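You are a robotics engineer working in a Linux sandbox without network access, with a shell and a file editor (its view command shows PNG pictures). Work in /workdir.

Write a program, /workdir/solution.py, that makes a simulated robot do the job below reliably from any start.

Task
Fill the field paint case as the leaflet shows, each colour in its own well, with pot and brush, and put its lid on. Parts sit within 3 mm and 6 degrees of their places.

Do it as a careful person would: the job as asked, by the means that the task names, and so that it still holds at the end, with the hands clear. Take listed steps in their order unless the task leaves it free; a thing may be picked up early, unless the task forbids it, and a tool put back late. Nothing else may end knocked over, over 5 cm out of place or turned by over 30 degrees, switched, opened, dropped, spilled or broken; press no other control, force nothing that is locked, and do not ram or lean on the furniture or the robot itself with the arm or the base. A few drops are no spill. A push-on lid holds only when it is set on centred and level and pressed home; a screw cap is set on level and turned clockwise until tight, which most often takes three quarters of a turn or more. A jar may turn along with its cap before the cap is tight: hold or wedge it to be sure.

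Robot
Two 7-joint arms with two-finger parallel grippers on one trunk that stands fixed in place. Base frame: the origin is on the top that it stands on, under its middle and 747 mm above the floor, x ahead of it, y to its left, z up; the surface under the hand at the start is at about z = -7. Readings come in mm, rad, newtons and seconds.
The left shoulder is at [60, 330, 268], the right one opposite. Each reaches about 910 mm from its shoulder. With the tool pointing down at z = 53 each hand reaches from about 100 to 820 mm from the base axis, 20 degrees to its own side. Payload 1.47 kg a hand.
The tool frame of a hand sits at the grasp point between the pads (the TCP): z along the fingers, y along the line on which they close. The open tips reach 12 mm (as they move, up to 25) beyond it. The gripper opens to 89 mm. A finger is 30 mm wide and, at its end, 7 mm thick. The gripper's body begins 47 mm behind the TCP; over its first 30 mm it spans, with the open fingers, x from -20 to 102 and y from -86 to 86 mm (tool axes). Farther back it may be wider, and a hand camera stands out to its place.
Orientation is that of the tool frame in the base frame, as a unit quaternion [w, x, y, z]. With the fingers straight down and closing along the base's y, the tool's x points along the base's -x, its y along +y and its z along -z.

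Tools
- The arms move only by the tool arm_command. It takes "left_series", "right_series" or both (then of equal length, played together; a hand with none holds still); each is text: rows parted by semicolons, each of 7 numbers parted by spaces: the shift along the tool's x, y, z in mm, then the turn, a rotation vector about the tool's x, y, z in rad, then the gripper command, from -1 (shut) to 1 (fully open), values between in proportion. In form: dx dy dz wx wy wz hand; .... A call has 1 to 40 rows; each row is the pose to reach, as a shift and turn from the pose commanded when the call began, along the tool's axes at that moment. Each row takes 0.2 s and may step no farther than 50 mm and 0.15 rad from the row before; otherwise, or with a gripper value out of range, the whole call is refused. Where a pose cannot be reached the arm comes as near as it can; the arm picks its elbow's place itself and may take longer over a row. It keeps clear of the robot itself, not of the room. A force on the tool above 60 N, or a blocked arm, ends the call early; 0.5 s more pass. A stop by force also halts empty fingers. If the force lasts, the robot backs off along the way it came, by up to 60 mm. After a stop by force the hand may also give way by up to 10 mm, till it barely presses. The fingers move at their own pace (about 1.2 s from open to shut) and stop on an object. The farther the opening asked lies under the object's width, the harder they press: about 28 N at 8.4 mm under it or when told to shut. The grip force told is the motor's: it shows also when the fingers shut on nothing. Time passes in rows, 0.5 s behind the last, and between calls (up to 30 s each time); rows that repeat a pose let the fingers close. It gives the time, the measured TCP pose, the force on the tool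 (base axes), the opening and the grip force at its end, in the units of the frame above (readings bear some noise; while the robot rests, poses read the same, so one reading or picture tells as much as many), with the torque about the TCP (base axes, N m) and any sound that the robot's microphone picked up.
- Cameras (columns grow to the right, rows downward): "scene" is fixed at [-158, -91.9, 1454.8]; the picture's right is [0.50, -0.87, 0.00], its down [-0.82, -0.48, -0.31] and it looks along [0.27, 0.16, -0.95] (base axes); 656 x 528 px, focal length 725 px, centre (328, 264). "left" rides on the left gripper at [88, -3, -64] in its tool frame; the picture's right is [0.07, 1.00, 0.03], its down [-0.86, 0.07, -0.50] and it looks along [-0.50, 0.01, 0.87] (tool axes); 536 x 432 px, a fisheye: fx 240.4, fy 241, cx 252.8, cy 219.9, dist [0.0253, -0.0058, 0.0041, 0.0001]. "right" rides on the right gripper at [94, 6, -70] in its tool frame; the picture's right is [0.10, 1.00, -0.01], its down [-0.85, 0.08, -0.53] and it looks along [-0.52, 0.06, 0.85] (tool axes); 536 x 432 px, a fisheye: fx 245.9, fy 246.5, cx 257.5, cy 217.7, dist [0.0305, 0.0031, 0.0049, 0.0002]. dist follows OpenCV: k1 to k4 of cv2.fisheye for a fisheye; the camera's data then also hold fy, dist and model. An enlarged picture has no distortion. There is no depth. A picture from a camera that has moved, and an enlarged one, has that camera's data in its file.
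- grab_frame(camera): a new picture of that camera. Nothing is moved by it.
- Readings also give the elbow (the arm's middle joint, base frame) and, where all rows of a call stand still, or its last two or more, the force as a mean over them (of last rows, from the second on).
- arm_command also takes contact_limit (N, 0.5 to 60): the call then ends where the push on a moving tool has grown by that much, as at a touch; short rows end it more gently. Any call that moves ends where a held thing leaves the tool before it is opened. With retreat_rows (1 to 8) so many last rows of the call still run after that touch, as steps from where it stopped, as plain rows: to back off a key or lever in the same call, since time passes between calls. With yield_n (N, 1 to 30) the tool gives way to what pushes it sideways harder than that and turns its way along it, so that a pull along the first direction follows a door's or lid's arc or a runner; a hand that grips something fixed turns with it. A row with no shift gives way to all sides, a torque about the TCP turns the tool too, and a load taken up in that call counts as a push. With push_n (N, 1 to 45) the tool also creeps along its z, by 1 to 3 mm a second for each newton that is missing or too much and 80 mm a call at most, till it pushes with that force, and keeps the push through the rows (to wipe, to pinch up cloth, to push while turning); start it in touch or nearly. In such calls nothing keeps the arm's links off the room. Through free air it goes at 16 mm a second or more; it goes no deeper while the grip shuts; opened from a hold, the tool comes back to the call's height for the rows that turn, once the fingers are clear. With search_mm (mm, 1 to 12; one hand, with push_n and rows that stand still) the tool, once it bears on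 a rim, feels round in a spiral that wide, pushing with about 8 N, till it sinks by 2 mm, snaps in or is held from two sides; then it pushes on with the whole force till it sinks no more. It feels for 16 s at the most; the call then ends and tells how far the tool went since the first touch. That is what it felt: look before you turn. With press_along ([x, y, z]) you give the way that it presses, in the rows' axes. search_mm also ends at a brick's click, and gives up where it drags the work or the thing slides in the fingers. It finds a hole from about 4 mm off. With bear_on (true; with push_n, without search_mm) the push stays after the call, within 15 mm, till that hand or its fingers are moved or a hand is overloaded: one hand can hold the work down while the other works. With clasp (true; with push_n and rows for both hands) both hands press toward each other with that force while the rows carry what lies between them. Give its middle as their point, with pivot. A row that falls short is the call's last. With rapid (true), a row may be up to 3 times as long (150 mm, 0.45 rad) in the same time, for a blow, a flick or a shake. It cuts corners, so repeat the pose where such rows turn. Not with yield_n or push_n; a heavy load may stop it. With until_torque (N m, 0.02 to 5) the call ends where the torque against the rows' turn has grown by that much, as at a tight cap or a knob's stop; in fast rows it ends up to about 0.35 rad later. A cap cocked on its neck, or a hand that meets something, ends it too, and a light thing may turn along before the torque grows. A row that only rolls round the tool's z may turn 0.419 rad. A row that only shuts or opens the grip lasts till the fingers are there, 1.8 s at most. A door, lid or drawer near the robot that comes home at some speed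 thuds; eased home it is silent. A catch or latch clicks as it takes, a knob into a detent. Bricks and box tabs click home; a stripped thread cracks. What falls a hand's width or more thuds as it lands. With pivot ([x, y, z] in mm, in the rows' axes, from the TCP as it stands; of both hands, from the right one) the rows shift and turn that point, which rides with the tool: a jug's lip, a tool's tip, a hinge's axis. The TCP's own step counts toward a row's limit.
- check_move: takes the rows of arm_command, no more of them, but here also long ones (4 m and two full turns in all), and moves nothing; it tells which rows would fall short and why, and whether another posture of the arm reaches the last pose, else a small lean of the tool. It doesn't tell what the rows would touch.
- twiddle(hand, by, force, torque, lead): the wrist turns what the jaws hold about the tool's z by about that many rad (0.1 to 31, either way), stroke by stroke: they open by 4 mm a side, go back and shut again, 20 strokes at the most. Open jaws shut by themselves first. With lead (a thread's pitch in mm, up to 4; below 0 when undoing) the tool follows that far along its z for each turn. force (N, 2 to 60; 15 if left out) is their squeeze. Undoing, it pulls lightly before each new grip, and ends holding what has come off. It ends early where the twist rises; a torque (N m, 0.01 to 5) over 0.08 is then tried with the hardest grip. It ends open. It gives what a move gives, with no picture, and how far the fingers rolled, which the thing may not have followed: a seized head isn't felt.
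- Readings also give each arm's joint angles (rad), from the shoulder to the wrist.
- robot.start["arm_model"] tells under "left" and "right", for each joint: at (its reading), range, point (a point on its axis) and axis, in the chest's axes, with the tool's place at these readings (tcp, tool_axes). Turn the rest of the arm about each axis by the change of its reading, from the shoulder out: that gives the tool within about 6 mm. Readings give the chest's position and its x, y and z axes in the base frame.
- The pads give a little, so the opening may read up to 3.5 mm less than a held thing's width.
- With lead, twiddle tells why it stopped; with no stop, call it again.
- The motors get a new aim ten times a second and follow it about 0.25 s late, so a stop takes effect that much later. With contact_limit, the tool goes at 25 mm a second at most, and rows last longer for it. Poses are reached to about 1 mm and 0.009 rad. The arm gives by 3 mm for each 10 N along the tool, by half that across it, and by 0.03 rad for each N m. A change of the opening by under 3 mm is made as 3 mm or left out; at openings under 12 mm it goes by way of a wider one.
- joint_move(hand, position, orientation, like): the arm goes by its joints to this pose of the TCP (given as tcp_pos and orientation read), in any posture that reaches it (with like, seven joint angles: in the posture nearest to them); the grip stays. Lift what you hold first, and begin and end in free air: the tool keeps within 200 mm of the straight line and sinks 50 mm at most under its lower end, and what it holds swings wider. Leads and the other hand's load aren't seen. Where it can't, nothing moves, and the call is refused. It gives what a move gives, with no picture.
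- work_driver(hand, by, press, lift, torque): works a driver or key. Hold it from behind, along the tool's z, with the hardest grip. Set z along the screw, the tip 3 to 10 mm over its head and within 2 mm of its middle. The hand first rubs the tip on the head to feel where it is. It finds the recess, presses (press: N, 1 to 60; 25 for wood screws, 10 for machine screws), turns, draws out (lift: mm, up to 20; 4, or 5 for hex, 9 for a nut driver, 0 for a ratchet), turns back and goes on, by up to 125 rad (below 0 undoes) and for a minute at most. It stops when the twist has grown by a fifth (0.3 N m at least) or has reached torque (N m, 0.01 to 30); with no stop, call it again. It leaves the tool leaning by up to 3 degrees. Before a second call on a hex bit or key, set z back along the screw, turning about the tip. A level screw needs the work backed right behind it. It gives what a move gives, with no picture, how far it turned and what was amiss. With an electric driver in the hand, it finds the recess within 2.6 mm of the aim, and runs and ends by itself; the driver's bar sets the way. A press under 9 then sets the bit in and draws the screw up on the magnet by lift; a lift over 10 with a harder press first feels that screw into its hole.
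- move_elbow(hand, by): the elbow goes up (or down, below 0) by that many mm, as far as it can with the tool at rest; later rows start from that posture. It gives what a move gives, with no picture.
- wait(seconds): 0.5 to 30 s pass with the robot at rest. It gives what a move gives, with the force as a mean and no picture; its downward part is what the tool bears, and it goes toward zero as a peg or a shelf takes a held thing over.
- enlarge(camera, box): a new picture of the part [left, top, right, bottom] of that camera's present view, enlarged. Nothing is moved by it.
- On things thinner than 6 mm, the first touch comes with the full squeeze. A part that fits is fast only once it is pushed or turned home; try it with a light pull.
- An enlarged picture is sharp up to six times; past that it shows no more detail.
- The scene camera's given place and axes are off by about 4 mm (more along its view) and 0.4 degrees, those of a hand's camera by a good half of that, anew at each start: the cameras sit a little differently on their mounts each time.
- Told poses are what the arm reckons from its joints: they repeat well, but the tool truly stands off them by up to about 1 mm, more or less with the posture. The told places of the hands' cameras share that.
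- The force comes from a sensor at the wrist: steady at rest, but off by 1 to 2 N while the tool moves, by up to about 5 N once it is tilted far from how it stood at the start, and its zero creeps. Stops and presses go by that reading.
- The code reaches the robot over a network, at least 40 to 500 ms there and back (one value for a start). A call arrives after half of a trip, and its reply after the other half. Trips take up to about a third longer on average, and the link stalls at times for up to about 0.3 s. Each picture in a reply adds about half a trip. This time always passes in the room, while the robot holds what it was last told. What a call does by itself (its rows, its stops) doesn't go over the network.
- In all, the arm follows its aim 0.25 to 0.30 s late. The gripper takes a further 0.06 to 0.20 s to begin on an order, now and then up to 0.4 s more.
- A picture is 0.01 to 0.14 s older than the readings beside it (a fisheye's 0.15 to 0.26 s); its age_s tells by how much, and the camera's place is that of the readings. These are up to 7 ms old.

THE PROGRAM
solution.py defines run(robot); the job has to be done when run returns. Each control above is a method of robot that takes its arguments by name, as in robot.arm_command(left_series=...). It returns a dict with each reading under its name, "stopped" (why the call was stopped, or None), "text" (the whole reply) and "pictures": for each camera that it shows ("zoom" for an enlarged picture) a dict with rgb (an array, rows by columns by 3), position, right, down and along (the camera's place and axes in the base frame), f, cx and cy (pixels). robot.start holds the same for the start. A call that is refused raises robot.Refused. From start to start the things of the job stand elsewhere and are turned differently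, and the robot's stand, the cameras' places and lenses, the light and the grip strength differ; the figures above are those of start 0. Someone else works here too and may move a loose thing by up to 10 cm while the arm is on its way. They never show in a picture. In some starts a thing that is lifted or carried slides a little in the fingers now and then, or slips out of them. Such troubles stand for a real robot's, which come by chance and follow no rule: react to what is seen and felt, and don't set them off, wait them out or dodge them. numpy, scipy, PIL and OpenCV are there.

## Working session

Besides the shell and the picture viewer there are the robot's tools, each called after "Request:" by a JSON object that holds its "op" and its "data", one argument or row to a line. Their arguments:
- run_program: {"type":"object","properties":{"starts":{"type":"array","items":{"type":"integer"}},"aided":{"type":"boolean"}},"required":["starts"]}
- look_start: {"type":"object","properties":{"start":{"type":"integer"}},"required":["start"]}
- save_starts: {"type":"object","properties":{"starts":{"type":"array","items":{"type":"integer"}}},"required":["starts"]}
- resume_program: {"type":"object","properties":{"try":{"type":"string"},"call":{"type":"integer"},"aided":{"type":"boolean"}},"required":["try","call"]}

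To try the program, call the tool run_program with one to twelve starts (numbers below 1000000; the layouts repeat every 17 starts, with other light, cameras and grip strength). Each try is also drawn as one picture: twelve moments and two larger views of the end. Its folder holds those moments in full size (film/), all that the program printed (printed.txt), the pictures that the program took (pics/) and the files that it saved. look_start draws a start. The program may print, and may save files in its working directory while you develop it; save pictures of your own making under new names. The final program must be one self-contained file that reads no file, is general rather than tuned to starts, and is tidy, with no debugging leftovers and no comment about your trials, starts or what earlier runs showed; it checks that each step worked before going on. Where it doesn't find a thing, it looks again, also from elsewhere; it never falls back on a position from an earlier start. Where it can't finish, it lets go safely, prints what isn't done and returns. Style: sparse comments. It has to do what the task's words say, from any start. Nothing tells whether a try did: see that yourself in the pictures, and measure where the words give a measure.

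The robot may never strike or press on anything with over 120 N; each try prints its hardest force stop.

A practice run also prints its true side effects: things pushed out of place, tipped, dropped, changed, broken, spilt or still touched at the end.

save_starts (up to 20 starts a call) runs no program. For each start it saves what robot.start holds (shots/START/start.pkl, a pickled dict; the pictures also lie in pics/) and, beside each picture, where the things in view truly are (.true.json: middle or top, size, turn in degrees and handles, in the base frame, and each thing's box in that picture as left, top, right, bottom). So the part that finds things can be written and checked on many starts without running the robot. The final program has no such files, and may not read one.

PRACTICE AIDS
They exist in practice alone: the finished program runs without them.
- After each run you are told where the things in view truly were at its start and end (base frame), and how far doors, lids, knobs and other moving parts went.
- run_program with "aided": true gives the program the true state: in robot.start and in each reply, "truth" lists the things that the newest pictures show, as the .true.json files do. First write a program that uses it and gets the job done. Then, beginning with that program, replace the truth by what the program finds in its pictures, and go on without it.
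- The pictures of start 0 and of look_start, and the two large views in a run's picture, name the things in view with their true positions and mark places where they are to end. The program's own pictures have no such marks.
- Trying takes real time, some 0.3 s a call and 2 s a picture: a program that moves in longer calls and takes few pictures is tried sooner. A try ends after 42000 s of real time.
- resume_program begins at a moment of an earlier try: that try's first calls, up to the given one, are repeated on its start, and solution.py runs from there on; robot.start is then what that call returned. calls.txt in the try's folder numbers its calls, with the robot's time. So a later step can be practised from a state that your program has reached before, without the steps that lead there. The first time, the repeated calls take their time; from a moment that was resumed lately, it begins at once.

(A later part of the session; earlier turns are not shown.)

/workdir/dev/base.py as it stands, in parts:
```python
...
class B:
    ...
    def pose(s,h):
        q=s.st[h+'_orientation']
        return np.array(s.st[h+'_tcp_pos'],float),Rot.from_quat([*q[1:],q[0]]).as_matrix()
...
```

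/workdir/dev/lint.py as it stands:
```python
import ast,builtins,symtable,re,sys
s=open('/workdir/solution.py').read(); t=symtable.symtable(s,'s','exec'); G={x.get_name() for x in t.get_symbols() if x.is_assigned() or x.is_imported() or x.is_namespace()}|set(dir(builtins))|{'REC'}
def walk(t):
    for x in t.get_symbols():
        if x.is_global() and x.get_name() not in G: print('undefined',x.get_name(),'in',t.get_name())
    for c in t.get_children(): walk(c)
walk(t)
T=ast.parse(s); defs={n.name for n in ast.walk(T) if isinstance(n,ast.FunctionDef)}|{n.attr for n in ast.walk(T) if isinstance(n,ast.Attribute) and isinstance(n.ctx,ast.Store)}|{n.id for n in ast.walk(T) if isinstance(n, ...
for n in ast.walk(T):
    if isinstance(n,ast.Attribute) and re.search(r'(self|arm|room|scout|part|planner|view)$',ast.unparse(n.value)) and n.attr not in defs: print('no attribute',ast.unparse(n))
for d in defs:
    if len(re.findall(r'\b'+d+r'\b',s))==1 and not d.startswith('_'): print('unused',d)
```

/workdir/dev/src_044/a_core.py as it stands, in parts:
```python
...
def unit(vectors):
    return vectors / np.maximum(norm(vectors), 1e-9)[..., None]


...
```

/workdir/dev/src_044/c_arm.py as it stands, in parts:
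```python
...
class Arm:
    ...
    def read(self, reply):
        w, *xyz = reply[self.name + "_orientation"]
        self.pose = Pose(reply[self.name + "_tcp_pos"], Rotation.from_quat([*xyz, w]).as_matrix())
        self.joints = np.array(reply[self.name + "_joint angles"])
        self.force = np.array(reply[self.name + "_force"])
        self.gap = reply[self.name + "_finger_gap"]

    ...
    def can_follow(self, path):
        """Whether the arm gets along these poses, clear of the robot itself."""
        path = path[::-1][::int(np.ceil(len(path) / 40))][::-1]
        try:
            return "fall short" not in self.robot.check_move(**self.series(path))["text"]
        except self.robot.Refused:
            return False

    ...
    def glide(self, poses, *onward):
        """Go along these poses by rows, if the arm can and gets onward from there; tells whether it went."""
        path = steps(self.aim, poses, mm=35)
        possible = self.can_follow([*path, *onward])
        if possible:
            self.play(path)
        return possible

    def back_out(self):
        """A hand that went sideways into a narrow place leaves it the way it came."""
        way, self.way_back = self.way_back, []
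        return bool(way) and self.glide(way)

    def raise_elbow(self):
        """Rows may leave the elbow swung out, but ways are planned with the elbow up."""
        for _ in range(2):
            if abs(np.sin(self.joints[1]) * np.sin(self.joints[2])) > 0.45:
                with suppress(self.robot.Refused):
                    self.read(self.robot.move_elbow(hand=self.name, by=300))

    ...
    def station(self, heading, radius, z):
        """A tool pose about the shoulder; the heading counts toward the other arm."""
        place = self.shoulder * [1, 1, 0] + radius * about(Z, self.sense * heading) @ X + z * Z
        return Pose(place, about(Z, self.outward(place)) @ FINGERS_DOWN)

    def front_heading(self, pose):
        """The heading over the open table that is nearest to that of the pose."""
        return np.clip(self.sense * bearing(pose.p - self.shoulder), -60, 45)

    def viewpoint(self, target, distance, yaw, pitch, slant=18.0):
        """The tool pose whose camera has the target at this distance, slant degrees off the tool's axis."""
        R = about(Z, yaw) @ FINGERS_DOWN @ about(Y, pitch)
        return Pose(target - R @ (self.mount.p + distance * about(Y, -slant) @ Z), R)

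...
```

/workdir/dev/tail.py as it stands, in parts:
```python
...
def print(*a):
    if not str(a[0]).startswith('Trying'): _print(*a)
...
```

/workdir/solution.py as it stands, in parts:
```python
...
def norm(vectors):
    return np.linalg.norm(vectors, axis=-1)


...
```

View /workdir/runs/045_start117/film.png

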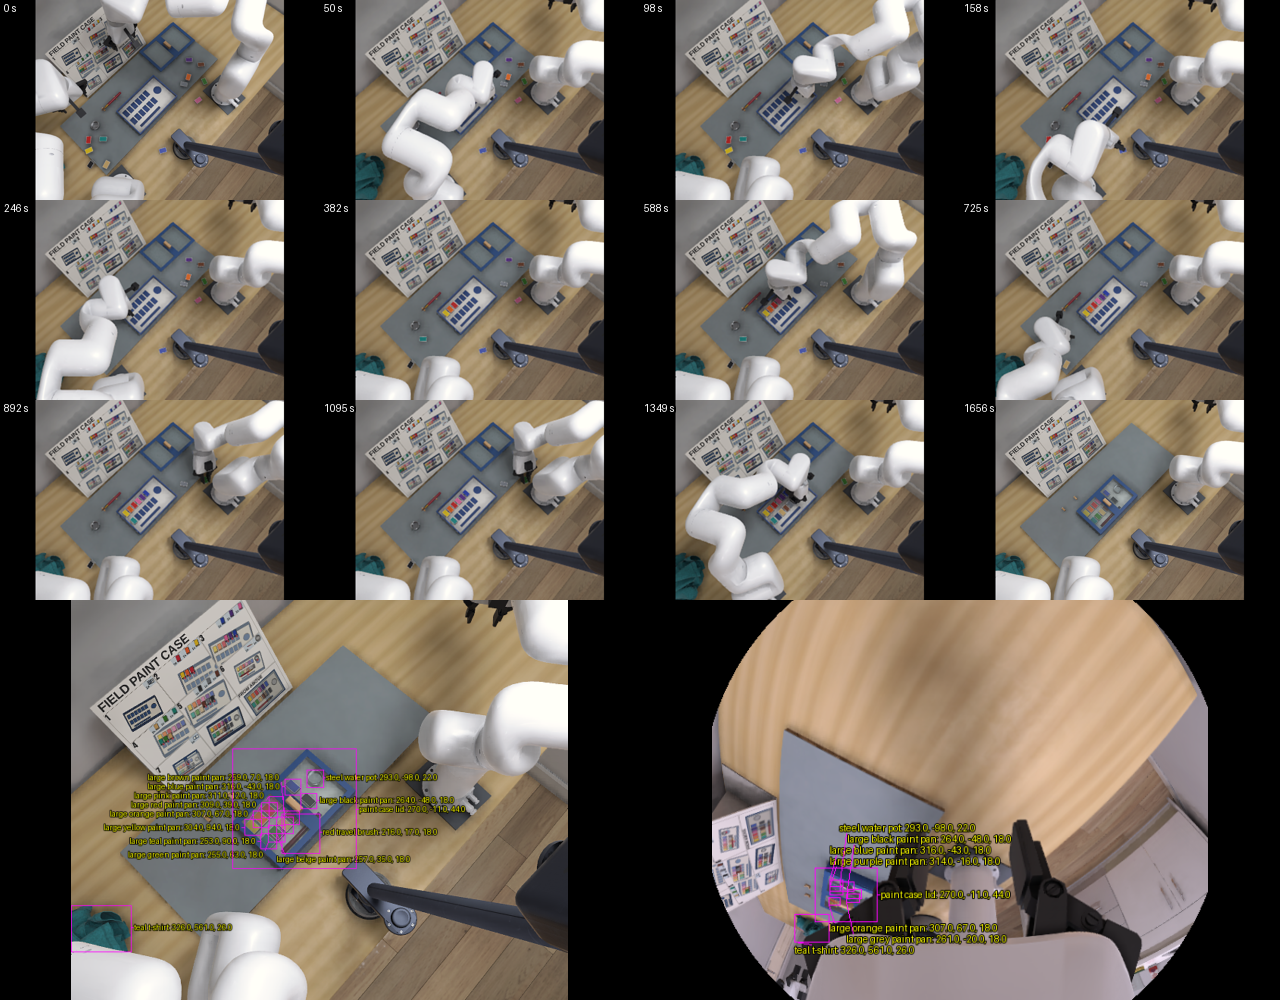

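```bash
cd /workdir; cat src/g_room.py; sed -n 1,110p src/h_scout.py
```

```text
# ---------------------------------------------------------------- the room and the ways through it

MAST_BOXES = round_boxes(52, -20, 115) + [([-300, -45, 0], [10, 45, 600])]
BASE_BOXES = round_boxes(42, -20, 330)
BASE_BERTH = round_boxes(62, -20, 170) + round_boxes(78, 170, 330)
SIDE_REACH, TALLEST_PART, PILE_HEIGHT = 730.0, 30.0, 90.0
HOVER, SWING_SAG, WIDE_BERTH = 35.0, 50.0, 35.0


class Room:
    """What stands about, as far as it has been seen."""

    def __init__(self, arms):
        self.arms, self.scale = arms, 1.0
        self.case = self.board = self.leaflet = None
        self.parts, self.clutter = [], []
        self.case_in_doubt = True
        self.board_top = self.table_top = 0.0

    def on_board(self, points, margin=0.0):
        return (abs(self.board.inv(points)[..., :2]) < np.multiply(BOARD_SIZE, self.scale) / 2 - margin).all(-1)

    def in_case(self, points):
        return (abs(self.case.inv(points)[..., :2]) < np.multiply(CASE_INNER, self.scale) / 2).all(-1)

    def floor(self, points, margin=0.0):
        outside = np.where(self.on_board(points, margin), self.board_top, self.table_top)
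        return np.where(self.in_case(points), self.case.p[2], outside)

    def settled(self, part, seen):
        """The seen pose, rid of such an error in distance as a picture leaves."""
        pose, ray = seen.pose, seen.pose.p - seen.view.camera.p
        points = pose(grid(*np.linspace(part.low, part.high, 9).T))
        gap, doubt = (points[:, 2] - self.floor(points, 4.0)).min(), (norm(ray) - 170) / 25
        return pose + -gap * ray / ray[2] if -max(doubt, 0.0) < gap < max(doubt, 2.5) else pose

    def tall_things(self, base=BASE_BERTH):
        things = [blocks(MAST_BOXES)] + [blocks(base, Pose(arm.shoulder * [1, 1, 0])) for arm in self.arms]
        return things + ([blocks([SHEET_BOX], self.leaflet)] if self.leaflet else [])

    @property
    def carrier(self):
        return next((arm for arm in self.arms if arm.part), None)

    @property
    def one_of_each_kind(self):
        return self.parts[len(WELLS) - 1:]

    def other(self, arm):
        return self.arms[arm is self.arms[0]]

    def keep_out(self, arm, headroom=0.0, berth=0.0):
        """What a travelling hand stays out of: the other arm, and all that could lie on the table."""
        top = self.board_top + TALLEST_PART + headroom
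        other_arm = round_boxes(62 + berth, -290, -100) + round_boxes(96 + berth, -100, 100)
        things = self.tall_things() + [blocks([([-2e3, -2e3, -99], [2e3, 2e3, top])]),
                                       blocks(other_arm, Pose(self.other(arm).shoulder))]
        if self.board:
            side = BOARD_SIZE[0] * self.scale / 2 + 50
            things.append(blocks([([side, -900, 0], [2e3, 900, PILE_HEIGHT]),
                                  ([-2e3, -900, 0], [-side, 900, PILE_HEIGHT])], self.board.at_height(self.table_top)))
        return np.concatenate(things + self.part_blocks())

    def place(self, part):
        return self.case @ part.seat if part.seated else part.pose

    def part_blocks(self, without=None):
        left_out = [without] + [arm.part for arm in self.arms]
        return [blocks(part.boxes, self.place(part)) for part in self.parts if not part.lost and part not in left_out]

    def wall_boxes(self):
        (x, y), (inner_x, inner_y) = np.array(CASE_OUTER) / 2, np.array(CASE_INNER) / 2
        walls = [(-x, -y, x, -inner_y), (-x, inner_y, x, y), (-x, -y, -inner_x, y), (inner_x, -y, x, y)]
        return self.scale * np.array([([*wall[:2], -CASE_FOOT], [*wall[2:], CASE_TOP]) for wall in walls])

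    def case_walls(self):
        return blocks(self.wall_boxes(), self.case)

    def has_room(self, part, pose):
        """Whether the part could lie there, allowing for the errors of sight."""
        points = pose(corners(part.low, part.high))
        things = np.concatenate(self.part_blocks(part) + [self.case_walls()])
        return (points[:, 2] - self.floor(points, 4.0)).min() > -6 and clearance(blocks(part.boxes, pose), things) > -3

    def standing_things(self, without, base=BASE_BERTH):
        return np.concatenate(self.tall_things(base) + self.clutter + self.part_blocks(without) + [self.case_walls()])

    def obstacles(self, without, base=BASE_BOXES):
        floors = [blocks([([-2e3, -2e3, -99], [2e3, 2e3, self.table_top])])]
        for size, pose in ((BOARD_SIZE, self.board), (CASE_INNER, self.case)):
            x, y = np.multiply(size, self.scale) / 2
            floors.append(blocks([([-x, -y, -30], [x, y, 0])], pose))
        return np.concatenate(floors + [self.standing_things(without, base)])

    def sideways(self, points):
        return abs((self.case or Pose().spun(-90)).inv(points)[..., 0])

    def suits(self, arm, joints):
        """The arm stays over the work area, where there is no wall, and its wrist well above it."""
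        pivots, now = arm.forward(joints)[1], arm.forward(arm.joints)[1]
        limit = max(SIDE_REACH if self.case else 0, self.sideways(arm.shoulder) + 45, self.sideways(now).max() + 5)
        leans_back = joints[1] < min(-1.15, arm.joints[1] - 0.02)
        return self.sideways(pivots).max() < limit and not leans_back and pivots[5, 2] > 130

    def reaches(self, arm, *poses):
        return all(joints is not None and self.suits(arm, joints) for joints in map(arm.solve, poses))

    def route(self, arm, goal, by_joints=False):
        """Stops (pose, joint angles) in free air, from above the hand to above the goal; or None."""
        keep_out = self.keep_out(arm, SWING_SAG if by_joints else 0.0, WIDE_BERTH)

        def above(pose):
            inward = unit((arm.station(arm.front_heading(pose), 400, 0).p - pose.p) * [1, 1, 0])
            for rise, shift in sorted(grid(range(0, 200, 10), (0, 25, 50, 80, 120, 160, 210)), key=sum):
                stop = pose + rise * Z + shift * inward
                if clearance(arm.body(stop), keep_out) >= 6 and (rise + shift == 0 or self.reaches(arm, stop)):
                    return stop
            return None

        def in_front(pose):
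            R = about(Z, arm.sense * arm.front_heading(pose) - bearing(pose.p - arm.shoulder))
            return Pose(arm.shoulder - R @ arm.shoulder, R) @ pose

        def along(postures, step):
            for start, end in zip(postures, postures[1:]):
                count = int((abs(end - start) * [1, 1, 1, 0.7, 0.5, 0.5, 0.3]).max() / step) + 1
                yield from ((arm.forward(joints)[0], joints) for joints in np.linspace(start, end, count + 1)[1:])

        first, last = above(arm.aim) or arm.aim.at_height(max(arm.aim.p[2], self.board_top + 130)), above(goal)
        if last is None or not self.reaches(arm, last, goal):
            return None
        risen, usual = first.near(arm.aim, 1, 1), arm.solve(first)
        starts = [arm.joints] if risen or usual is None else []
        if not (risen and by_joints):
            starts.append(usual)
        least = min(3.0, clearance(arm.body(first), keep_out) - 1)
        detours = ([end + 50 * Z for end in (first, last)], [in_front(end) for end in (first, last)],
                   [arm.station(arm.front_heading(end), 400, 220) for end in (first, last)])
        ways = [[]] + [some for both in detours for some in (both[1:], both[:1], both)]
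        ways.append([detours[1][0], *detours[2], detours[1][1]])
        for start, between in itertools.product(starts, ways):
            postures = [start] + [arm.solve(stop) for stop in (*between, last)]
            if all(joints is not None for joints in postures) and all(
                    self.suits(arm, joints) and clearance(arm.body(pose), keep_out) >= least
                    for pose, joints in along(postures, 0.05)):
                stops = list(along(postures, 1.2 if by_joints else 0.1))
                return [(first, start), *stops[:-1], (last, postures[-1])]
        return None


def strain(arm, pose):
    """A cost for turning the wrist far from mid-range."""
    return (wrap(pose.yaw - arm.outward(pose.p)) / 55) ** 2


class Planner:
    """Chooses grips, and the poses in which held parts are let go."""

    def __init__(self, room):
        self.room = room

    def fits(self, obstacles, tool, grip, margin, least):
        fingers = np.array(finger_boxes(grip.width, grip.spread)) + margin * np.array([-X - Y, X + Y])
        return clearance(blocks([*fingers, *HAND_BOXES], tool), obstacles, 2.0) >= least

    def corrected(self, part, grip, planned):
        """The tool pose for the part as last seen, yielding toward the planned one where room is short; or None."""
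        wanted = part.pose @ grip.tool + isinstance(part, Pan) * grip.arm.overreach * Z
        obstacles = self.room.obstacles(part)
        for tool in [wanted] + steps(wanted, [planned @ grip.tool], 0.5, 1.0):
            if tool.near(wanted, 3.5, 6) and self.fits(obstacles, tool, grip, 0.0, -0.5):
                return tool
        return None

    def open_grips(self, part, pose, square):
        """The grips that a hand can take, cheapest first."""
        room, options = self.room, []
        obstacles = room.obstacles(part, BASE_BERTH if square else BASE_BOXES)
        for grip, arm in itertools.product(part.grips(pose, square), room.arms):
            tool = pose @ grip.tool
            outside = abs(room.board.inv(tool([110, 0, -70]))[0]) - BOARD_SIZE[0] * room.scale / 2
            failures = part.failures(arm, tool)
            cost = strain(arm, tool) + max(0.0, outside - 50) / 10 + norm(tool.p - arm.shoulder) / 100
            cost += 20 * failures + 10 * max(0, part.stopovers[arm] - 2)
            for spread, risk in ((8.0, 0), (5.0, 3), (3.0, 12), (2.0, 25)) if failures < 2 else ():
                options.append(grip._replace(cost=grip.cost + cost + risk, arm=arm, spread=spread))
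        out_of_reach, given = Counter(), set()
        for grip in sorted(options, key=lambda grip: grip.cost):
            tool = pose @ grip.tool
            kind = grip.arm, tool.R.round(2).tobytes()
            if out_of_reach[kind] < 5 and (grip.arm, grip.tool) not in given \
                    and self.fits(obstacles, tool, grip, 0.7 * (grip.spread - 3), 0.8):
                given.add((grip.arm, grip.tool))
                if room.reaches(grip.arm, tool, tool.backed(HOVER)):
                    yield grip
                else:
                    out_of_reach[kind] += 1

    def seating(self, arm, part, held, width):
        """The cost of putting the part in when it is held so, and its pose in the case; or None."""
        room, options = self.room, []
        things = room.standing_things(part)
        hand = finger_boxes(width - 6, 4.0) + HAND_BOXES
        for twin in part.twins:
            place = part.seat @ Pose(R=twin)
            tool = room.case @ place @ held.inv
            tips = tool(grid((-15, 15), (-width / 2 - 9, width / 2 + 9), [tip_reach(width)]))
            short = room.case.p[2] + 0.7 - tips[:, 2].min()
            if short > (5.5 if isinstance(part, Brush) else 1.3):
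                continue
            place, tool = place + max(short, 0) * Z, tool + max(short, 0) * Z
            spare = clearance(blocks(hand, tool), things, 3.0)
            if spare > -0.5 and room.reaches(arm, tool, tool + HOVER * Z):
                cramp = max(0.0, abs(norm((tool.p - arm.shoulder)[:2]) - 455) - 205) / 5
                at_hand = arm.part is part and arm.aim.near(tool, 90, 20)
                options.append((strain(arm, tool) + cramp + 2 * (3 - spare) + (180 - tool.tilt) - 5 * at_hand, place))
        return min(options, key=lambda option: option[0], default=None)

    def direct_grips(self, part, pose):
        """The grips with which the part can go straight to its seat, best first."""
        waiting = []
        for grip in self.open_grips(part, pose, True):
            while waiting and waiting[0].cost <= grip.cost:
                yield waiting.pop(0)
            seating = self.seating(grip.arm, part, part.like(grip.tool.inv, Pose(R=FINGERS_DOWN)), grip.width)
            if seating:
                waiting = sorted(waiting + [grip._replace(cost=grip.cost + seating[0])], key=lambda grip: grip.cost)
        yield from waiting

    def grips_for(self, part):
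        """Grips that serve for the seat, then those that help to right the part, then any that frees it."""
        yield from self.direct_grips(part, part.pose)
        helpful, others = {}, []
        for grip in self.open_grips(part, part.pose, False):
            kind = grip.arm, grip.tool.R.round(2).tobytes()
            if kind not in helpful:
                helpful[kind] = any(self.stopovers(grip.arm, part, grip.tool.inv, grip.width, anyhow=False))
            if helpful[kind]:
                yield grip
            else:
                others.append(grip)
        yield from others

    def free_spots(self, part):
        room = self.room
        radius = norm(part.high[:2])
        spots = room.board(grid(np.arange(-350, 351, 25), np.arange(-125, 126, 25), [0]))
        spots = spots[room.on_board(spots, min(radius + 15, 60)) & ~room.in_case(spots)]
        things, taken = room.standing_things(part), []
        for spot in sorted(spots, key=lambda spot: norm(spot - part.pose.p)):
            if all(norm(spot - other) > 45 for other in taken) and \
                    clearance(blocks(round_boxes(max(radius, 45), 0, 40), Pose(spot)), things) > 0:
                taken.append(spot)
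                yield spot

    def landings(self, arm, part, held, width, slant):
        """Tool poses that set the part on the board at this slant; best those from which it can go to its seat."""
        room, hand = self.room, finger_boxes(width, 6.0) + HAND_BOXES
        things = room.standing_things(part)
        second_best = []
        for spot, yaw in itertools.product(self.free_spots(part), (0, 45, -45, 90, -90, 135, -135)):
            lying = Pose(spot, about(Z, arm.outward(spot) + yaw)) @ slant
            lying += (spot[2] - lying(corners(part.low, part.high))[:, 2].min()) * Z
            tool = lying @ held.inv
            if norm((spot - arm.shoulder)[:2]) > 250 and clearance(blocks(hand, tool), things) > 6 \
                    and not part.failures(arm, tool) and room.reaches(arm, tool, tool + 45 * Z, tool.backed(HOVER)):
                if slant.tilt > 45 or any(self.direct_grips(part, lying.levelled().at_height(spot[2] - part.low[2]))):
                    yield tool
                elif len(second_best) < 12:
                    second_best.append(tool)
                else:
                    break
        yield from reversed(second_best)

    def stopovers(self, arm, part, held, width, anyhow=True):
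        """Tool poses that leave the part upright, or on its side if it was upside down, or else anyhow."""
        slants = {pitch: Pose(R=FINGERS_DOWN @ about(Y, pitch) @ held.R) for pitch in range(-20, 61, 2)}
        slack = 8 if anyhow else 0
        upright = sorted((slant for pitch, slant in slants.items() if pitch <= 50 and slant.tilt < 32 + slack),
                         key=lambda slant: slant.tilt)
        upside_down = part.pose.tilt > 120
        sideways = sorted((slant for slant in slants.values() if upside_down and abs(slant.tilt - 90) < 12 + slack),
                          key=lambda slant: abs(slant.tilt - 90))
        flattest = [max(slants.values(), key=lambda slant: abs(slant.R[2]).max()), slants[0]] * anyhow
        for slant in upright[:5:2] + sideways[:5:2] + flattest:
            yield from itertools.islice(self.landings(arm, part, held, width, slant), 4)
# ---------------------------------------------------------------- moving about and looking

LOOKS = (350, (0, 45, -45, 90, -90, 135, -135)), (300, (70, -70, 115, -115, 20, -20))


class Scout:
    """Takes the hands about the room and keeps its picture up to date."""

    def __init__(self, room):
        self.room = room
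        self.sides = itertools.cycle((0, 90, -90))

    def park(self, arm):
        room = self.room
        outward = np.clip(560 - room.sideways(arm.shoulder), -20, 300) if room.case else 0
        if not arm.parked:
            goal = arm.station(-np.degrees(np.arcsin(outward / 330)), 330, 240)
            if not self.go(arm, goal):
                raise Trouble(f"the {arm.name} arm cannot make room")
            arm.parked = True

    def follow(self, arm, goal, by_joints):
        route = self.room.route(arm, goal, by_joints)
        if route is None:
            return False
        arm.parked = False
        if by_joints:
            risen = arm.aim.near(route[0][0], 1, 1) or arm.glide([route[0][0]])
            arrived = risen and all(arm.swing(*stop) for stop in route[1:])
        else:
            arrived = arm.glide([pose for pose, _ in route], goal)
        if arrived and not arm.aim.near(goal, 1, 1):
            arrived = arm.can_follow([goal])
            if arrived:
                arm.way_back = [goal, arm.aim] if norm((goal.p - arm.aim.p)[:2]) > 60 else []
                arm.approach(goal)
        return arrived

    def go(self, arm, goal):
        """By preference a load goes low and by rows, an empty hand high and by the joints."""
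        arm.back_out()
        arm.raise_elbow()
        return any(self.follow(arm, goal, by_joints) for by_joints in (not arm.part, bool(arm.part)))

    def travel(self, arm, goal):
        """Go there with the other arm out of the way; tells whether there was a way."""
        if not self.room.reaches(arm, goal):
            return False
        self.park(self.room.other(arm))
        return arm.may_stand(goal) and self.go(arm, goal)

    def face(self, target, distance, yaws=LOOKS[0][1], pitches=(10, 0, 20, -10, 30, -20, -30), arms=None):
        """Bring a hand's camera before the target, by the earliest choices that work; gives that arm, or None."""
        arms = sorted(arms or self.room.arms, key=lambda arm: norm(arm.shoulder - target))
        ranks = itertools.product(range(len(arms)), range(len(yaws)), range(len(pitches)))
        for rank in sorted(ranks, key=lambda rank: np.dot(rank, (6, 0.5, 1))):
            arm, yaw, pitch = arms[rank[0]], yaws[rank[1]], pitches[rank[2]]
            goal = arm.viewpoint(target, distance, arm.outward(target) + yaw, pitch)
            if clearance(arm.body(goal), self.room.keep_out(arm, berth=WIDE_BERTH)) > 0 and self.travel(arm, goal):
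                arm.grip(arm.opening if arm.part else FULL_GAP)
                return arm
        return None

    def aslant(self, target, radius):
        """Gives the arm each time that its camera looks at the target from another side."""
        for side in itertools.islice(self.sides, 3):
            yaws = side + np.array([0, 25, -25, 50, -50])
            yield from filter(None, [self.face(target, 170 + radius, yaws, (-15, -5, 5, 15, 30, -25))])

    def case_edges(self):
        room = self.room
        return case_outline(room.scale, [part.seat.p[:2] / room.scale for part in room.parts if part.seated])

    def fit_case(self, views, middle, radius, yaws, give):
        outline = self.case_edges()
        places = likely_places(views, outline, middle, radius, 2.5, yaws)
        return best_of(outline.fit(views, place, (12, 6, 3, 1.5, 1), give) for place in places)

    def overviews(self):
        """Wide pictures: about the case's last place, then of the whole table."""
        room = self.room
        arms = [room.carrier] if room.carrier else room.arms
        near = (self.face(room.case.p, *look, arms=arms) for look in (LOOKS if room.case else ()))
        far = (self.travel(arm, arm.station(heading, 470, 340)) and arm for heading in (40, 0) for arm in arms)
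        for arm in filter(None, itertools.chain(near, far)):
            yield [arm.picture((left, -1.1), (left + 1.45, 0.35)) for left in (-1.3, -0.15)]

    def find_case(self):
        room = self.room
        middle = np.array([350, 0, room.case.p[2] if room.case else BOARD_THICK + CASE_FOOT])
        yaws = room.case.yaw + np.arange(-80, 81, 4) if room.case else range(0, 360, 4)
        for views in self.overviews():
            case, quality = self.fit_case(views, middle, [280, 600, 0], yaws, RESTING if room.board else LEVEL)
            note("find case", quality, case.p, case.yaw)
            if quality > 0.5:
                room.case, room.case_in_doubt = case, False
                return
        raise Trouble("the case is not to be seen")

    def case_view(self, arm, margin=10.0):
        x, y = np.multiply(CASE_OUTER, self.room.scale) / 2 + margin
        return arm.look(self.room.case(corners([-x, -y, 0], [x, y, CASE_TOP])))

    def calibrate(self, arm, scale=None):
        """Measure the camera's mount on the empty case, by sight and then by touch."""
        room, views, poses = self.room, [], []
        for distance, yaws, pitches in ((330, (0, -30, 30, -70), (0, 10, -10, 20, -20, 30)),
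                                        (190, (-75, -50), (0, -15, 15, -30)), (190, (0, -20), (-28, -15, 35)),
                                        (150, (0, 20), (0, 8, -8, 16, -16)), (190, (75, 50), (0, -15, 15, -30))):
            if self.face(room.case.p, distance, yaws, pitches, [arm]):
```

```bash
cd /workdir; python3 - <<'E'
import itertools
L=[l.split() for l in open('runs/045_start117/calls.txt')]
L=[l for l in L if 770<float(l[1])<1200]
out=[]
for k,g in itertools.groupby(L,key=lambda l:l[3]):
    g=list(g); out.append(f"{g[0][0]}@{g[0][1]} {k}x{len(g)}")
print('; '.join(out[:45])); print('...'); print('; '.join(out[-40:]))
E
ls dev/*.py | tr '\n' ' '; cat dev/build.sh
```

```text
605@770.7 arm_commandx6; 611@777.7 enlargex1; 612@778.4 check_movex60; 672@803.1 arm_commandx3; 675@805.5 enlargex1; 676@806.2 check_movex60; 736@830.8 arm_commandx3; 739@833.4 enlargex1; 740@834.0 check_movex60; 800@858.7 arm_commandx3; 803@861.1 enlargex1; 804@861.9 check_movex60; 864@886.5 arm_commandx3; 867@888.9 enlargex1; 868@889.5 check_movex60; 928@913.5 arm_commandx3; 931@915.9 enlargex1; 932@916.5 check_movex60; 992@941.2 arm_commandx3; 995@943.6 enlargex1; 996@944.3 check_movex60; 1056@968.7 arm_commandx3; 1059@971.1 enlargex1; 1060@971.8 check_movex60; 1120@996.2 arm_commandx3; 1123@998.5 enlargex1; 1124@999.2 check_movex60; 1184@1023.8 arm_commandx3; 1187@1026.3 enlargex1; 1188@1027.0 check_movex60; 1248@1051.8 arm_commandx3; 1251@1054.2 enlargex1; 1252@1054.9 check_movex60; 1312@1079.3 arm_commandx3; 1315@1081.7 enlargex1; 1316@1082.3 check_movex60; 1376@1107.0 arm_commandx3; 1379@1109.4 enlargex1; 1380@1110.0 check_movex60; 1440@1134.8 arm_commandx2; 1442@1136.3 check_movex60; 1502@1161.5 arm_commandx4; 1506@1166.6 check_movex2; 1508@1168.2 arm_commandx1; 1509@1168.6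 check_movex2
...
932@916.5 check_movex60; 992@941.2 arm_commandx3; 995@943.6 enlargex1; 996@944.3 check_movex60; 1056@968.7 arm_commandx3; 1059@971.1 enlargex1; 1060@971.8 check_movex60; 1120@996.2 arm_commandx3; 1123@998.5 enlargex1; 1124@999.2 check_movex60; 1184@1023.8 arm_commandx3; 1187@1026.3 enlargex1; 1188@1027.0 check_movex60; 1248@1051.8 arm_commandx3; 1251@1054.2 enlargex1; 1252@1054.9 check_movex60; 1312@1079.3 arm_commandx3; 1315@1081.7 enlargex1; 1316@1082.3 check_movex60; 1376@1107.0 arm_commandx3; 1379@1109.4 enlargex1; 1380@1110.0 check_movex60; 1440@1134.8 arm_commandx2; 1442@1136.3 check_movex60; 1502@1161.5 arm_commandx4; 1506@1166.6 check_movex2; 1508@1168.2 arm_commandx1; 1509@1168.6 check_movex2; 1511@1170.3 arm_commandx1; 1512@1172.1 joint_movex2; 1514@1175.0 check_movex1; 1515@1182.5 arm_commandx1; 1516@1183.0 enlargex1; 1517@1183.6 check_movex1; 1518@1185.1 arm_commandx4; 1522@1191.0 check_movex2; 1524@1193.9 arm_commandx1; 1525@1195.6 move_elbowx1; 1526@1196.0 check_movex1; 1527@1199.0 arm_commandx1
dev/base.py dev/colours.py dev/cramped.py dev/ed.py dev/ends45.py dev/endtruth.py dev/exp1.py dev/exp10.py dev/exp2.py dev/exp3.py dev/exp4.py dev/exp5.py dev/exp6.py dev/exp7.py dev/exp8.py dev/exp9.py dev/final.py dev/final_044.py dev/geo.py dev/geo2.py dev/geo3.py dev/l.py dev/lib.py dev/lint.py dev/mkset.py dev/mont.py dev/plan_test.py dev/pots.py dev/pp.py dev/rect.py dev/selfhit.py dev/setlib.py dev/sol_024.py dev/sol_025.py dev/sol_026.py dev/sol_027.py dev/sol_031.py dev/sol_040.py dev/sum.py dev/sv.py dev/tail.py dev/tr.py dev/tt.py dev/twoview.py cd /workdir; cat src/*.py "$@" dev/tail.py > solution.py; python3 -m py_compile solution.py
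python3 dev/lint.py
```

```bash
cd /workdir; cmp solution.py dev/final_044.py && echo "final is saved"; sed -n 590,612p runs/045_start117/calls.txt | tr '\n' ';'
cat src/a_core.py src/b_view.py src/c_arm.py > solution.py; cat >> solution.py <<'E'

def run(robot):
    np.set_printoptions(precision=3, suppress=True, linewidth=200)
    s = robot.start
    print(sorted(s.keys()))
    r = robot.wait(seconds=0.5)
    for k in ("right_tcp_pos", "right_orientation", "right_joint angles", "right_elbow", "right_force", "right_finger_gap"):
        print(k, r[k])
    w, *xyz = r["right_orientation"]
    R = Rotation.from_quat([*xyz, w]).as_matrix()
    out = unit((np.array(r["right_tcp_pos"]) - [60, -330, 0]) * [1, 1, 0])
    print("tool z", R[:, 2])
    for name, d in (("stay", 0 * Z), ("up10", 10 * Z), ("up40", 40 * Z), ("out10", 10 * out), ("out40", 40 * out), ("out40up40", 40 * out + 40 * Z), ("down10", -10 * Z)):
        t = R.T @ d
        print(name, robot.check_move(right_series=f"{t[0]:.2f} {t[1]:.2f} {t[2]:.2f} 0 0 0 -1")["text"][:260])
E
```

```text
final is saved
590 752.5 s check_move;591 753.1 s check_move;592 754.6 s arm_command;593 756.3 s joint_move;594 758.4 s joint_move;595 758.7 s check_move;596 759.1 s check_move;597 760.3 s arm_command;598 760.6 s check_move;599 762.6 s joint_move;600 763.0 s check_move;601 766.6 s arm_command;602 766.9 s enlarge;603 767.6 s check_move;604 768.9 s arm_command;605 770.7 s arm_command;606 772.2 s arm_command;607 773.6 s arm_command;608 775.3 s arm_command;609 776.3 s arm_command;610 777.4 s arm_command;611 777.7 s enlarge;612 778.4 s check_move;
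```

Request:
{"op": "resume_program", "data": {
  "try": "045_start117",
  "call": 611
}}

```text
start 117: the program ran to its end; ended at 782 s after 8 calls; force stops 0; side effects: large pan green is still touched; picture: runs/046_start117/film.png
truly, at the start (base frame, mm): large yellow paint pan middle [287.0, 334.0, 13.0], turned -17.0 degrees; large orange paint pan middle [238.0, -257.0, 13.0], turned 31.0 degrees; large red paint pan middle [327.0, 306.0, 13.0], turned 49.0 degrees; large pink paint pan middle [119.0, -210.0, 2.0], turned -6.0 degrees; large purple paint pan middle [304.0, -327.0, 13.0], turned -42.0 degrees; large blue paint pan middle [59.0, 83.0, 2.0], turned 153.0 degrees; large teal paint pan middle [284.0, 253.0, 13.0], turned -44.0 degrees; large green paint pan middle [169.0, -304.0, 2.0], turned -112.0 degrees; large beige paint pan middle [184.0, 314.0, 13.0], turned 22.0 degrees; large brown paint pan middle [244.0, -353.0, 13.0], turned 142.0 degrees; large grey paint pan middle [226.0, -214.0, 13.0], turned -52.0 degrees; large black paint pan middle [234.0, 366.0, 8.0], turned -169.0 degrees; steel water pot middle [358.0, 240.0, 17.0], turned 61.0 degrees; red travel brush middle [401.0, 110.0, 18.0], turned 94.0 degrees; paint case lid middle [440.0, -300.0, 22.0], turned 93.0 degrees; paint case leaflet middle [613.0, -18.0, 129.0], turned -86.0 degrees
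truly, at the end (base frame, mm): large yellow paint pan middle [305.0, 95.0, 18.0], turned -85.0 degrees; large orange paint pan middle [308.0, 68.0, 18.0], turned -85.0 degrees; large red paint pan middle [309.0, 40.0, 18.0], turned -85.0 degrees; large pink paint pan middle [312.0, 12.0, 18.0], turned 95.0 degrees; large purple paint pan middle [314.0, -15.0, 18.0], turned 95.0 degrees; large blue paint pan middle [316.0, -43.0, 18.0], turned -86.0 degrees; large teal paint pan middle [253.0, 91.0, 18.0], turned -85.0 degrees; large green paint pan middle [169.0, -304.0, 22.0], turned -112.0 degrees; large beige paint pan middle [184.0, 314.0, 13.0], turned 22.0 degrees; large brown paint pan middle [244.0, -353.0, 13.0], turned 142.0 degrees; large grey paint pan middle [226.0, -214.0, 13.0], turned -52.0 degrees; large black paint pan middle [233.0, 366.0, 8.0], turned -168.0 degrees; steel water pot middle [358.0, 240.0, 17.0], turned 61.0 degrees; red travel brush middle [401.0, 111.0, 18.0], turned 94.0 degrees; paint case lid middle [440.0, -300.0, 22.0], turned 93.0 degrees; teal t-shirt middle [326.0, 561.0, 26.0], its own corners (two of the hem, then the upper outer ends) [[247.0, 576.0, -2.0], [317.0, 532.0, 1.0], [320.0, 475.0, -3.0], [264.0, 646.0, -3.0]], the middle of its top edge [425.0, 544.0, 5.0], 18% lying open
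['4.85 times; it has an f, cx and cy of its own', 'arm_model', 'chest axes', 'chest position', 'left_elbow', 'left_finger_gap', 'left_force', 'left_grip_force', 'left_joint angles', 'left_orientation', 'left_tcp_pos', 'left_wrist_torque', 'pictures', 'right_elbow', 'right_finger_gap', 'right_force', 'right_grip_force', 'right_joint angles', 'right_orientation', 'right_tcp_pos', 'right_wrist_torque', 'stopped', 't', 'text']
right_tcp_pos [171.7, -305.0, 47.2]
right_orientation [-0.05, 0.948, -0.186, -0.252]
right_joint angles [-0.077, -0.45, 0.016, 3.06, 0.194, 1.037, 0.183]
right_elbow [-20.0, -323.1, 555.1]
right_force [0.7, -0.6, -0.4]
right_finger_gap 21.6
tool z [-0.46   0.189 -0.868]
stay every row is in reach
up10 right hand would fall short: row 1 (row 1: the arm would meet the robot's body; short by 10.0 mm and 0.0 rad; no clear posture reaches the last pose from here; it does with the tool turned by [0.209, -0.087, -0.122] rad about the base axes)
up40 right hand would fall short: row 1 (row 1: the arm would meet the robot's body; short by 40.0 mm and 0.0 rad; another posture of the arm reaches the last pose)
out10 every row is in reach
out40 every row is in reach
out40up40 every row is in reach
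down10 every row is in reach
```

```bash
cd /workdir; cp solution.py dev/probe117.py; cp dev/final_044.py solution.py; cmp solution.py runs/045_start117/solution.py && echo restored
```

```text
restored
```

```bash
cd /workdir; python3 - <<'E'
def rep(path, old, new):
    s = open(path).read(); assert s.count(old) == 1, (path, old); open(path, 'w').write(s.replace(old, new))
rep('src/c_arm.py', '''    def raise_elbow(self):
''', '''    def unfold(self):
        """A hand that cannot rise beside its own base goes up and away from it."""
        if norm((self.aim.p - self.shoulder)[:2]) < 220 and not self.can_follow([self.aim + 80 * Z]):
            self.glide([self.aim + 40 * (Z + self.toward_table(self.aim))])

    def raise_elbow(self):
''')
rep('src/c_arm.py', '''    def viewpoint(self, target,''', '''    def toward_table(self, pose):
        return unit((self.station(self.front_heading(pose), 400, 0).p - pose.p) * [1, 1, 0])

    def viewpoint(self, target,''')
rep('src/g_room.py', '''            inward = unit((arm.station(arm.front_heading(pose), 400, 0).p - pose.p) * [1, 1, 0])
''', '''            inward = arm.toward_table(pose)
''')
rep('src/h_scout.py', '''        arm.back_out()
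        arm.raise_elbow()
''', '''        arm.back_out()
        arm.unfold()
        arm.raise_elbow()
''')
E
python3 dev/final.py; diff dev/final_044.py solution.py; cp solution.py dev/final_047.py; cp -r src dev/src_047
```

```text
498a499,503
>     def unfold(self):
>         """A hand that cannot rise beside its own base goes up and away from it."""
>         if norm((self.aim.p - self.shoulder)[:2]) < 220 and not self.can_follow([self.aim + 80 * Z]):
>             self.glide([self.aim + 40 * (Z + self.toward_table(self.aim))])
> 
529a535,537
>     def toward_table(self, pose):
>         return unit((self.station(self.front_heading(pose), 400, 0).p - pose.p) * [1, 1, 0])
> 
1309c1317
<             inward = unit((arm.station(arm.front_heading(pose), 400, 0).p - pose.p) * [1, 1, 0])
---
>             inward = arm.toward_table(pose)
1523a1532
>         arm.unfold()
```

Request:
{"op": "run_program", "data": {
  "starts": [117]
}}

```text
start 117: the program ran to its end; ended at 1152 s after 891 calls; force stops 0; side effects: none; picture: runs/047_start117/film.png
truly, at the start (base frame, mm): large yellow paint pan middle [287.0, 334.0, 13.0], turned -17.0 degrees; large orange paint pan middle [238.0, -257.0, 13.0], turned 31.0 degrees; large red paint pan middle [327.0, 306.0, 13.0], turned 49.0 degrees; large pink paint pan middle [119.0, -210.0, 2.0], turned -6.0 degrees; large purple paint pan middle [304.0, -327.0, 13.0], turned -42.0 degrees; large blue paint pan middle [59.0, 83.0, 2.0], turned 153.0 degrees; large teal paint pan middle [284.0, 253.0, 13.0], turned -44.0 degrees; large green paint pan middle [169.0, -304.0, 2.0], turned -112.0 degrees; large beige paint pan middle [184.0, 314.0, 13.0], turned 22.0 degrees; large brown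 paint pan middle [244.0, -353.0, 13.0], turned 142.0 degrees; large grey paint pan middle [226.0, -214.0, 13.0], turned -52.0 degrees; large black paint pan middle [234.0, 366.0, 8.0], turned -169.0 degrees; steel water pot middle [358.0, 240.0, 17.0], turned 61.0 degrees; red travel brush middle [401.0, 110.0, 18.0], turned 94.0 degrees; paint case lid middle [440.0, -300.0, 22.0], turned 93.0 degrees; paint case leaflet middle [613.0, -18.0, 129.0], turned -86.0 degrees
truly, at the end (base frame, mm): large yellow paint pan middle [305.0, 95.0, 18.0], turned -85.0 degrees; large orange paint pan middle [307.0, 68.0, 18.0], turned -86.0 degrees; large red paint pan middle [309.0, 40.0, 18.0], turned -86.0 degrees; large pink paint pan middle [311.0, 12.0, 18.0], turned -86.0 degrees; large purple paint pan middle [313.0, -15.0, 18.0], turned 94.0 degrees; large blue paint pan middle [316.0, -43.0, 18.0], turned -86.0 degrees; large teal paint pan middle [253.0, 91.0, 18.0], turned -86.0 degrees; large green paint pan middle [255.0, 64.0, 18.0], turned 94.0 degrees; large beige paint pan middle [256.0, 36.0, 18.0], turned 94.0 degrees; large brown paint pan middle [259.0, 9.0, 18.0], turned -86.0 degrees; large grey paint pan middle [262.0, -19.0, 18.0], turned -86.0 degrees; large black paint pan middle [264.0, -47.0, 18.0], turned 94.0 degrees; steel water pot middle [294.0, -97.0, 22.0], turned 37.0 degrees; red travel brush middle [216.0, 18.0, 18.0], turned -85.0 degrees; paint case lid middle [270.0, -10.0, 44.0], turned 95.0 degrees; teal t-shirt middle [326.0, 561.0, 26.0], its own corners (two of the hem, then the upper outer ends) [[247.0, 576.0, -2.0], [317.0, 532.0, 1.0], [320.0, 475.0, -3.0], [264.0, 646.0, -3.0]], the middle of its top edge [425.0, 544.0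, 5.0], 18% lying open
Trying again: the left hand cannot get at the pan 4
Trying again: the right hand fell short
Done: the case is filled and its lid is on.
```

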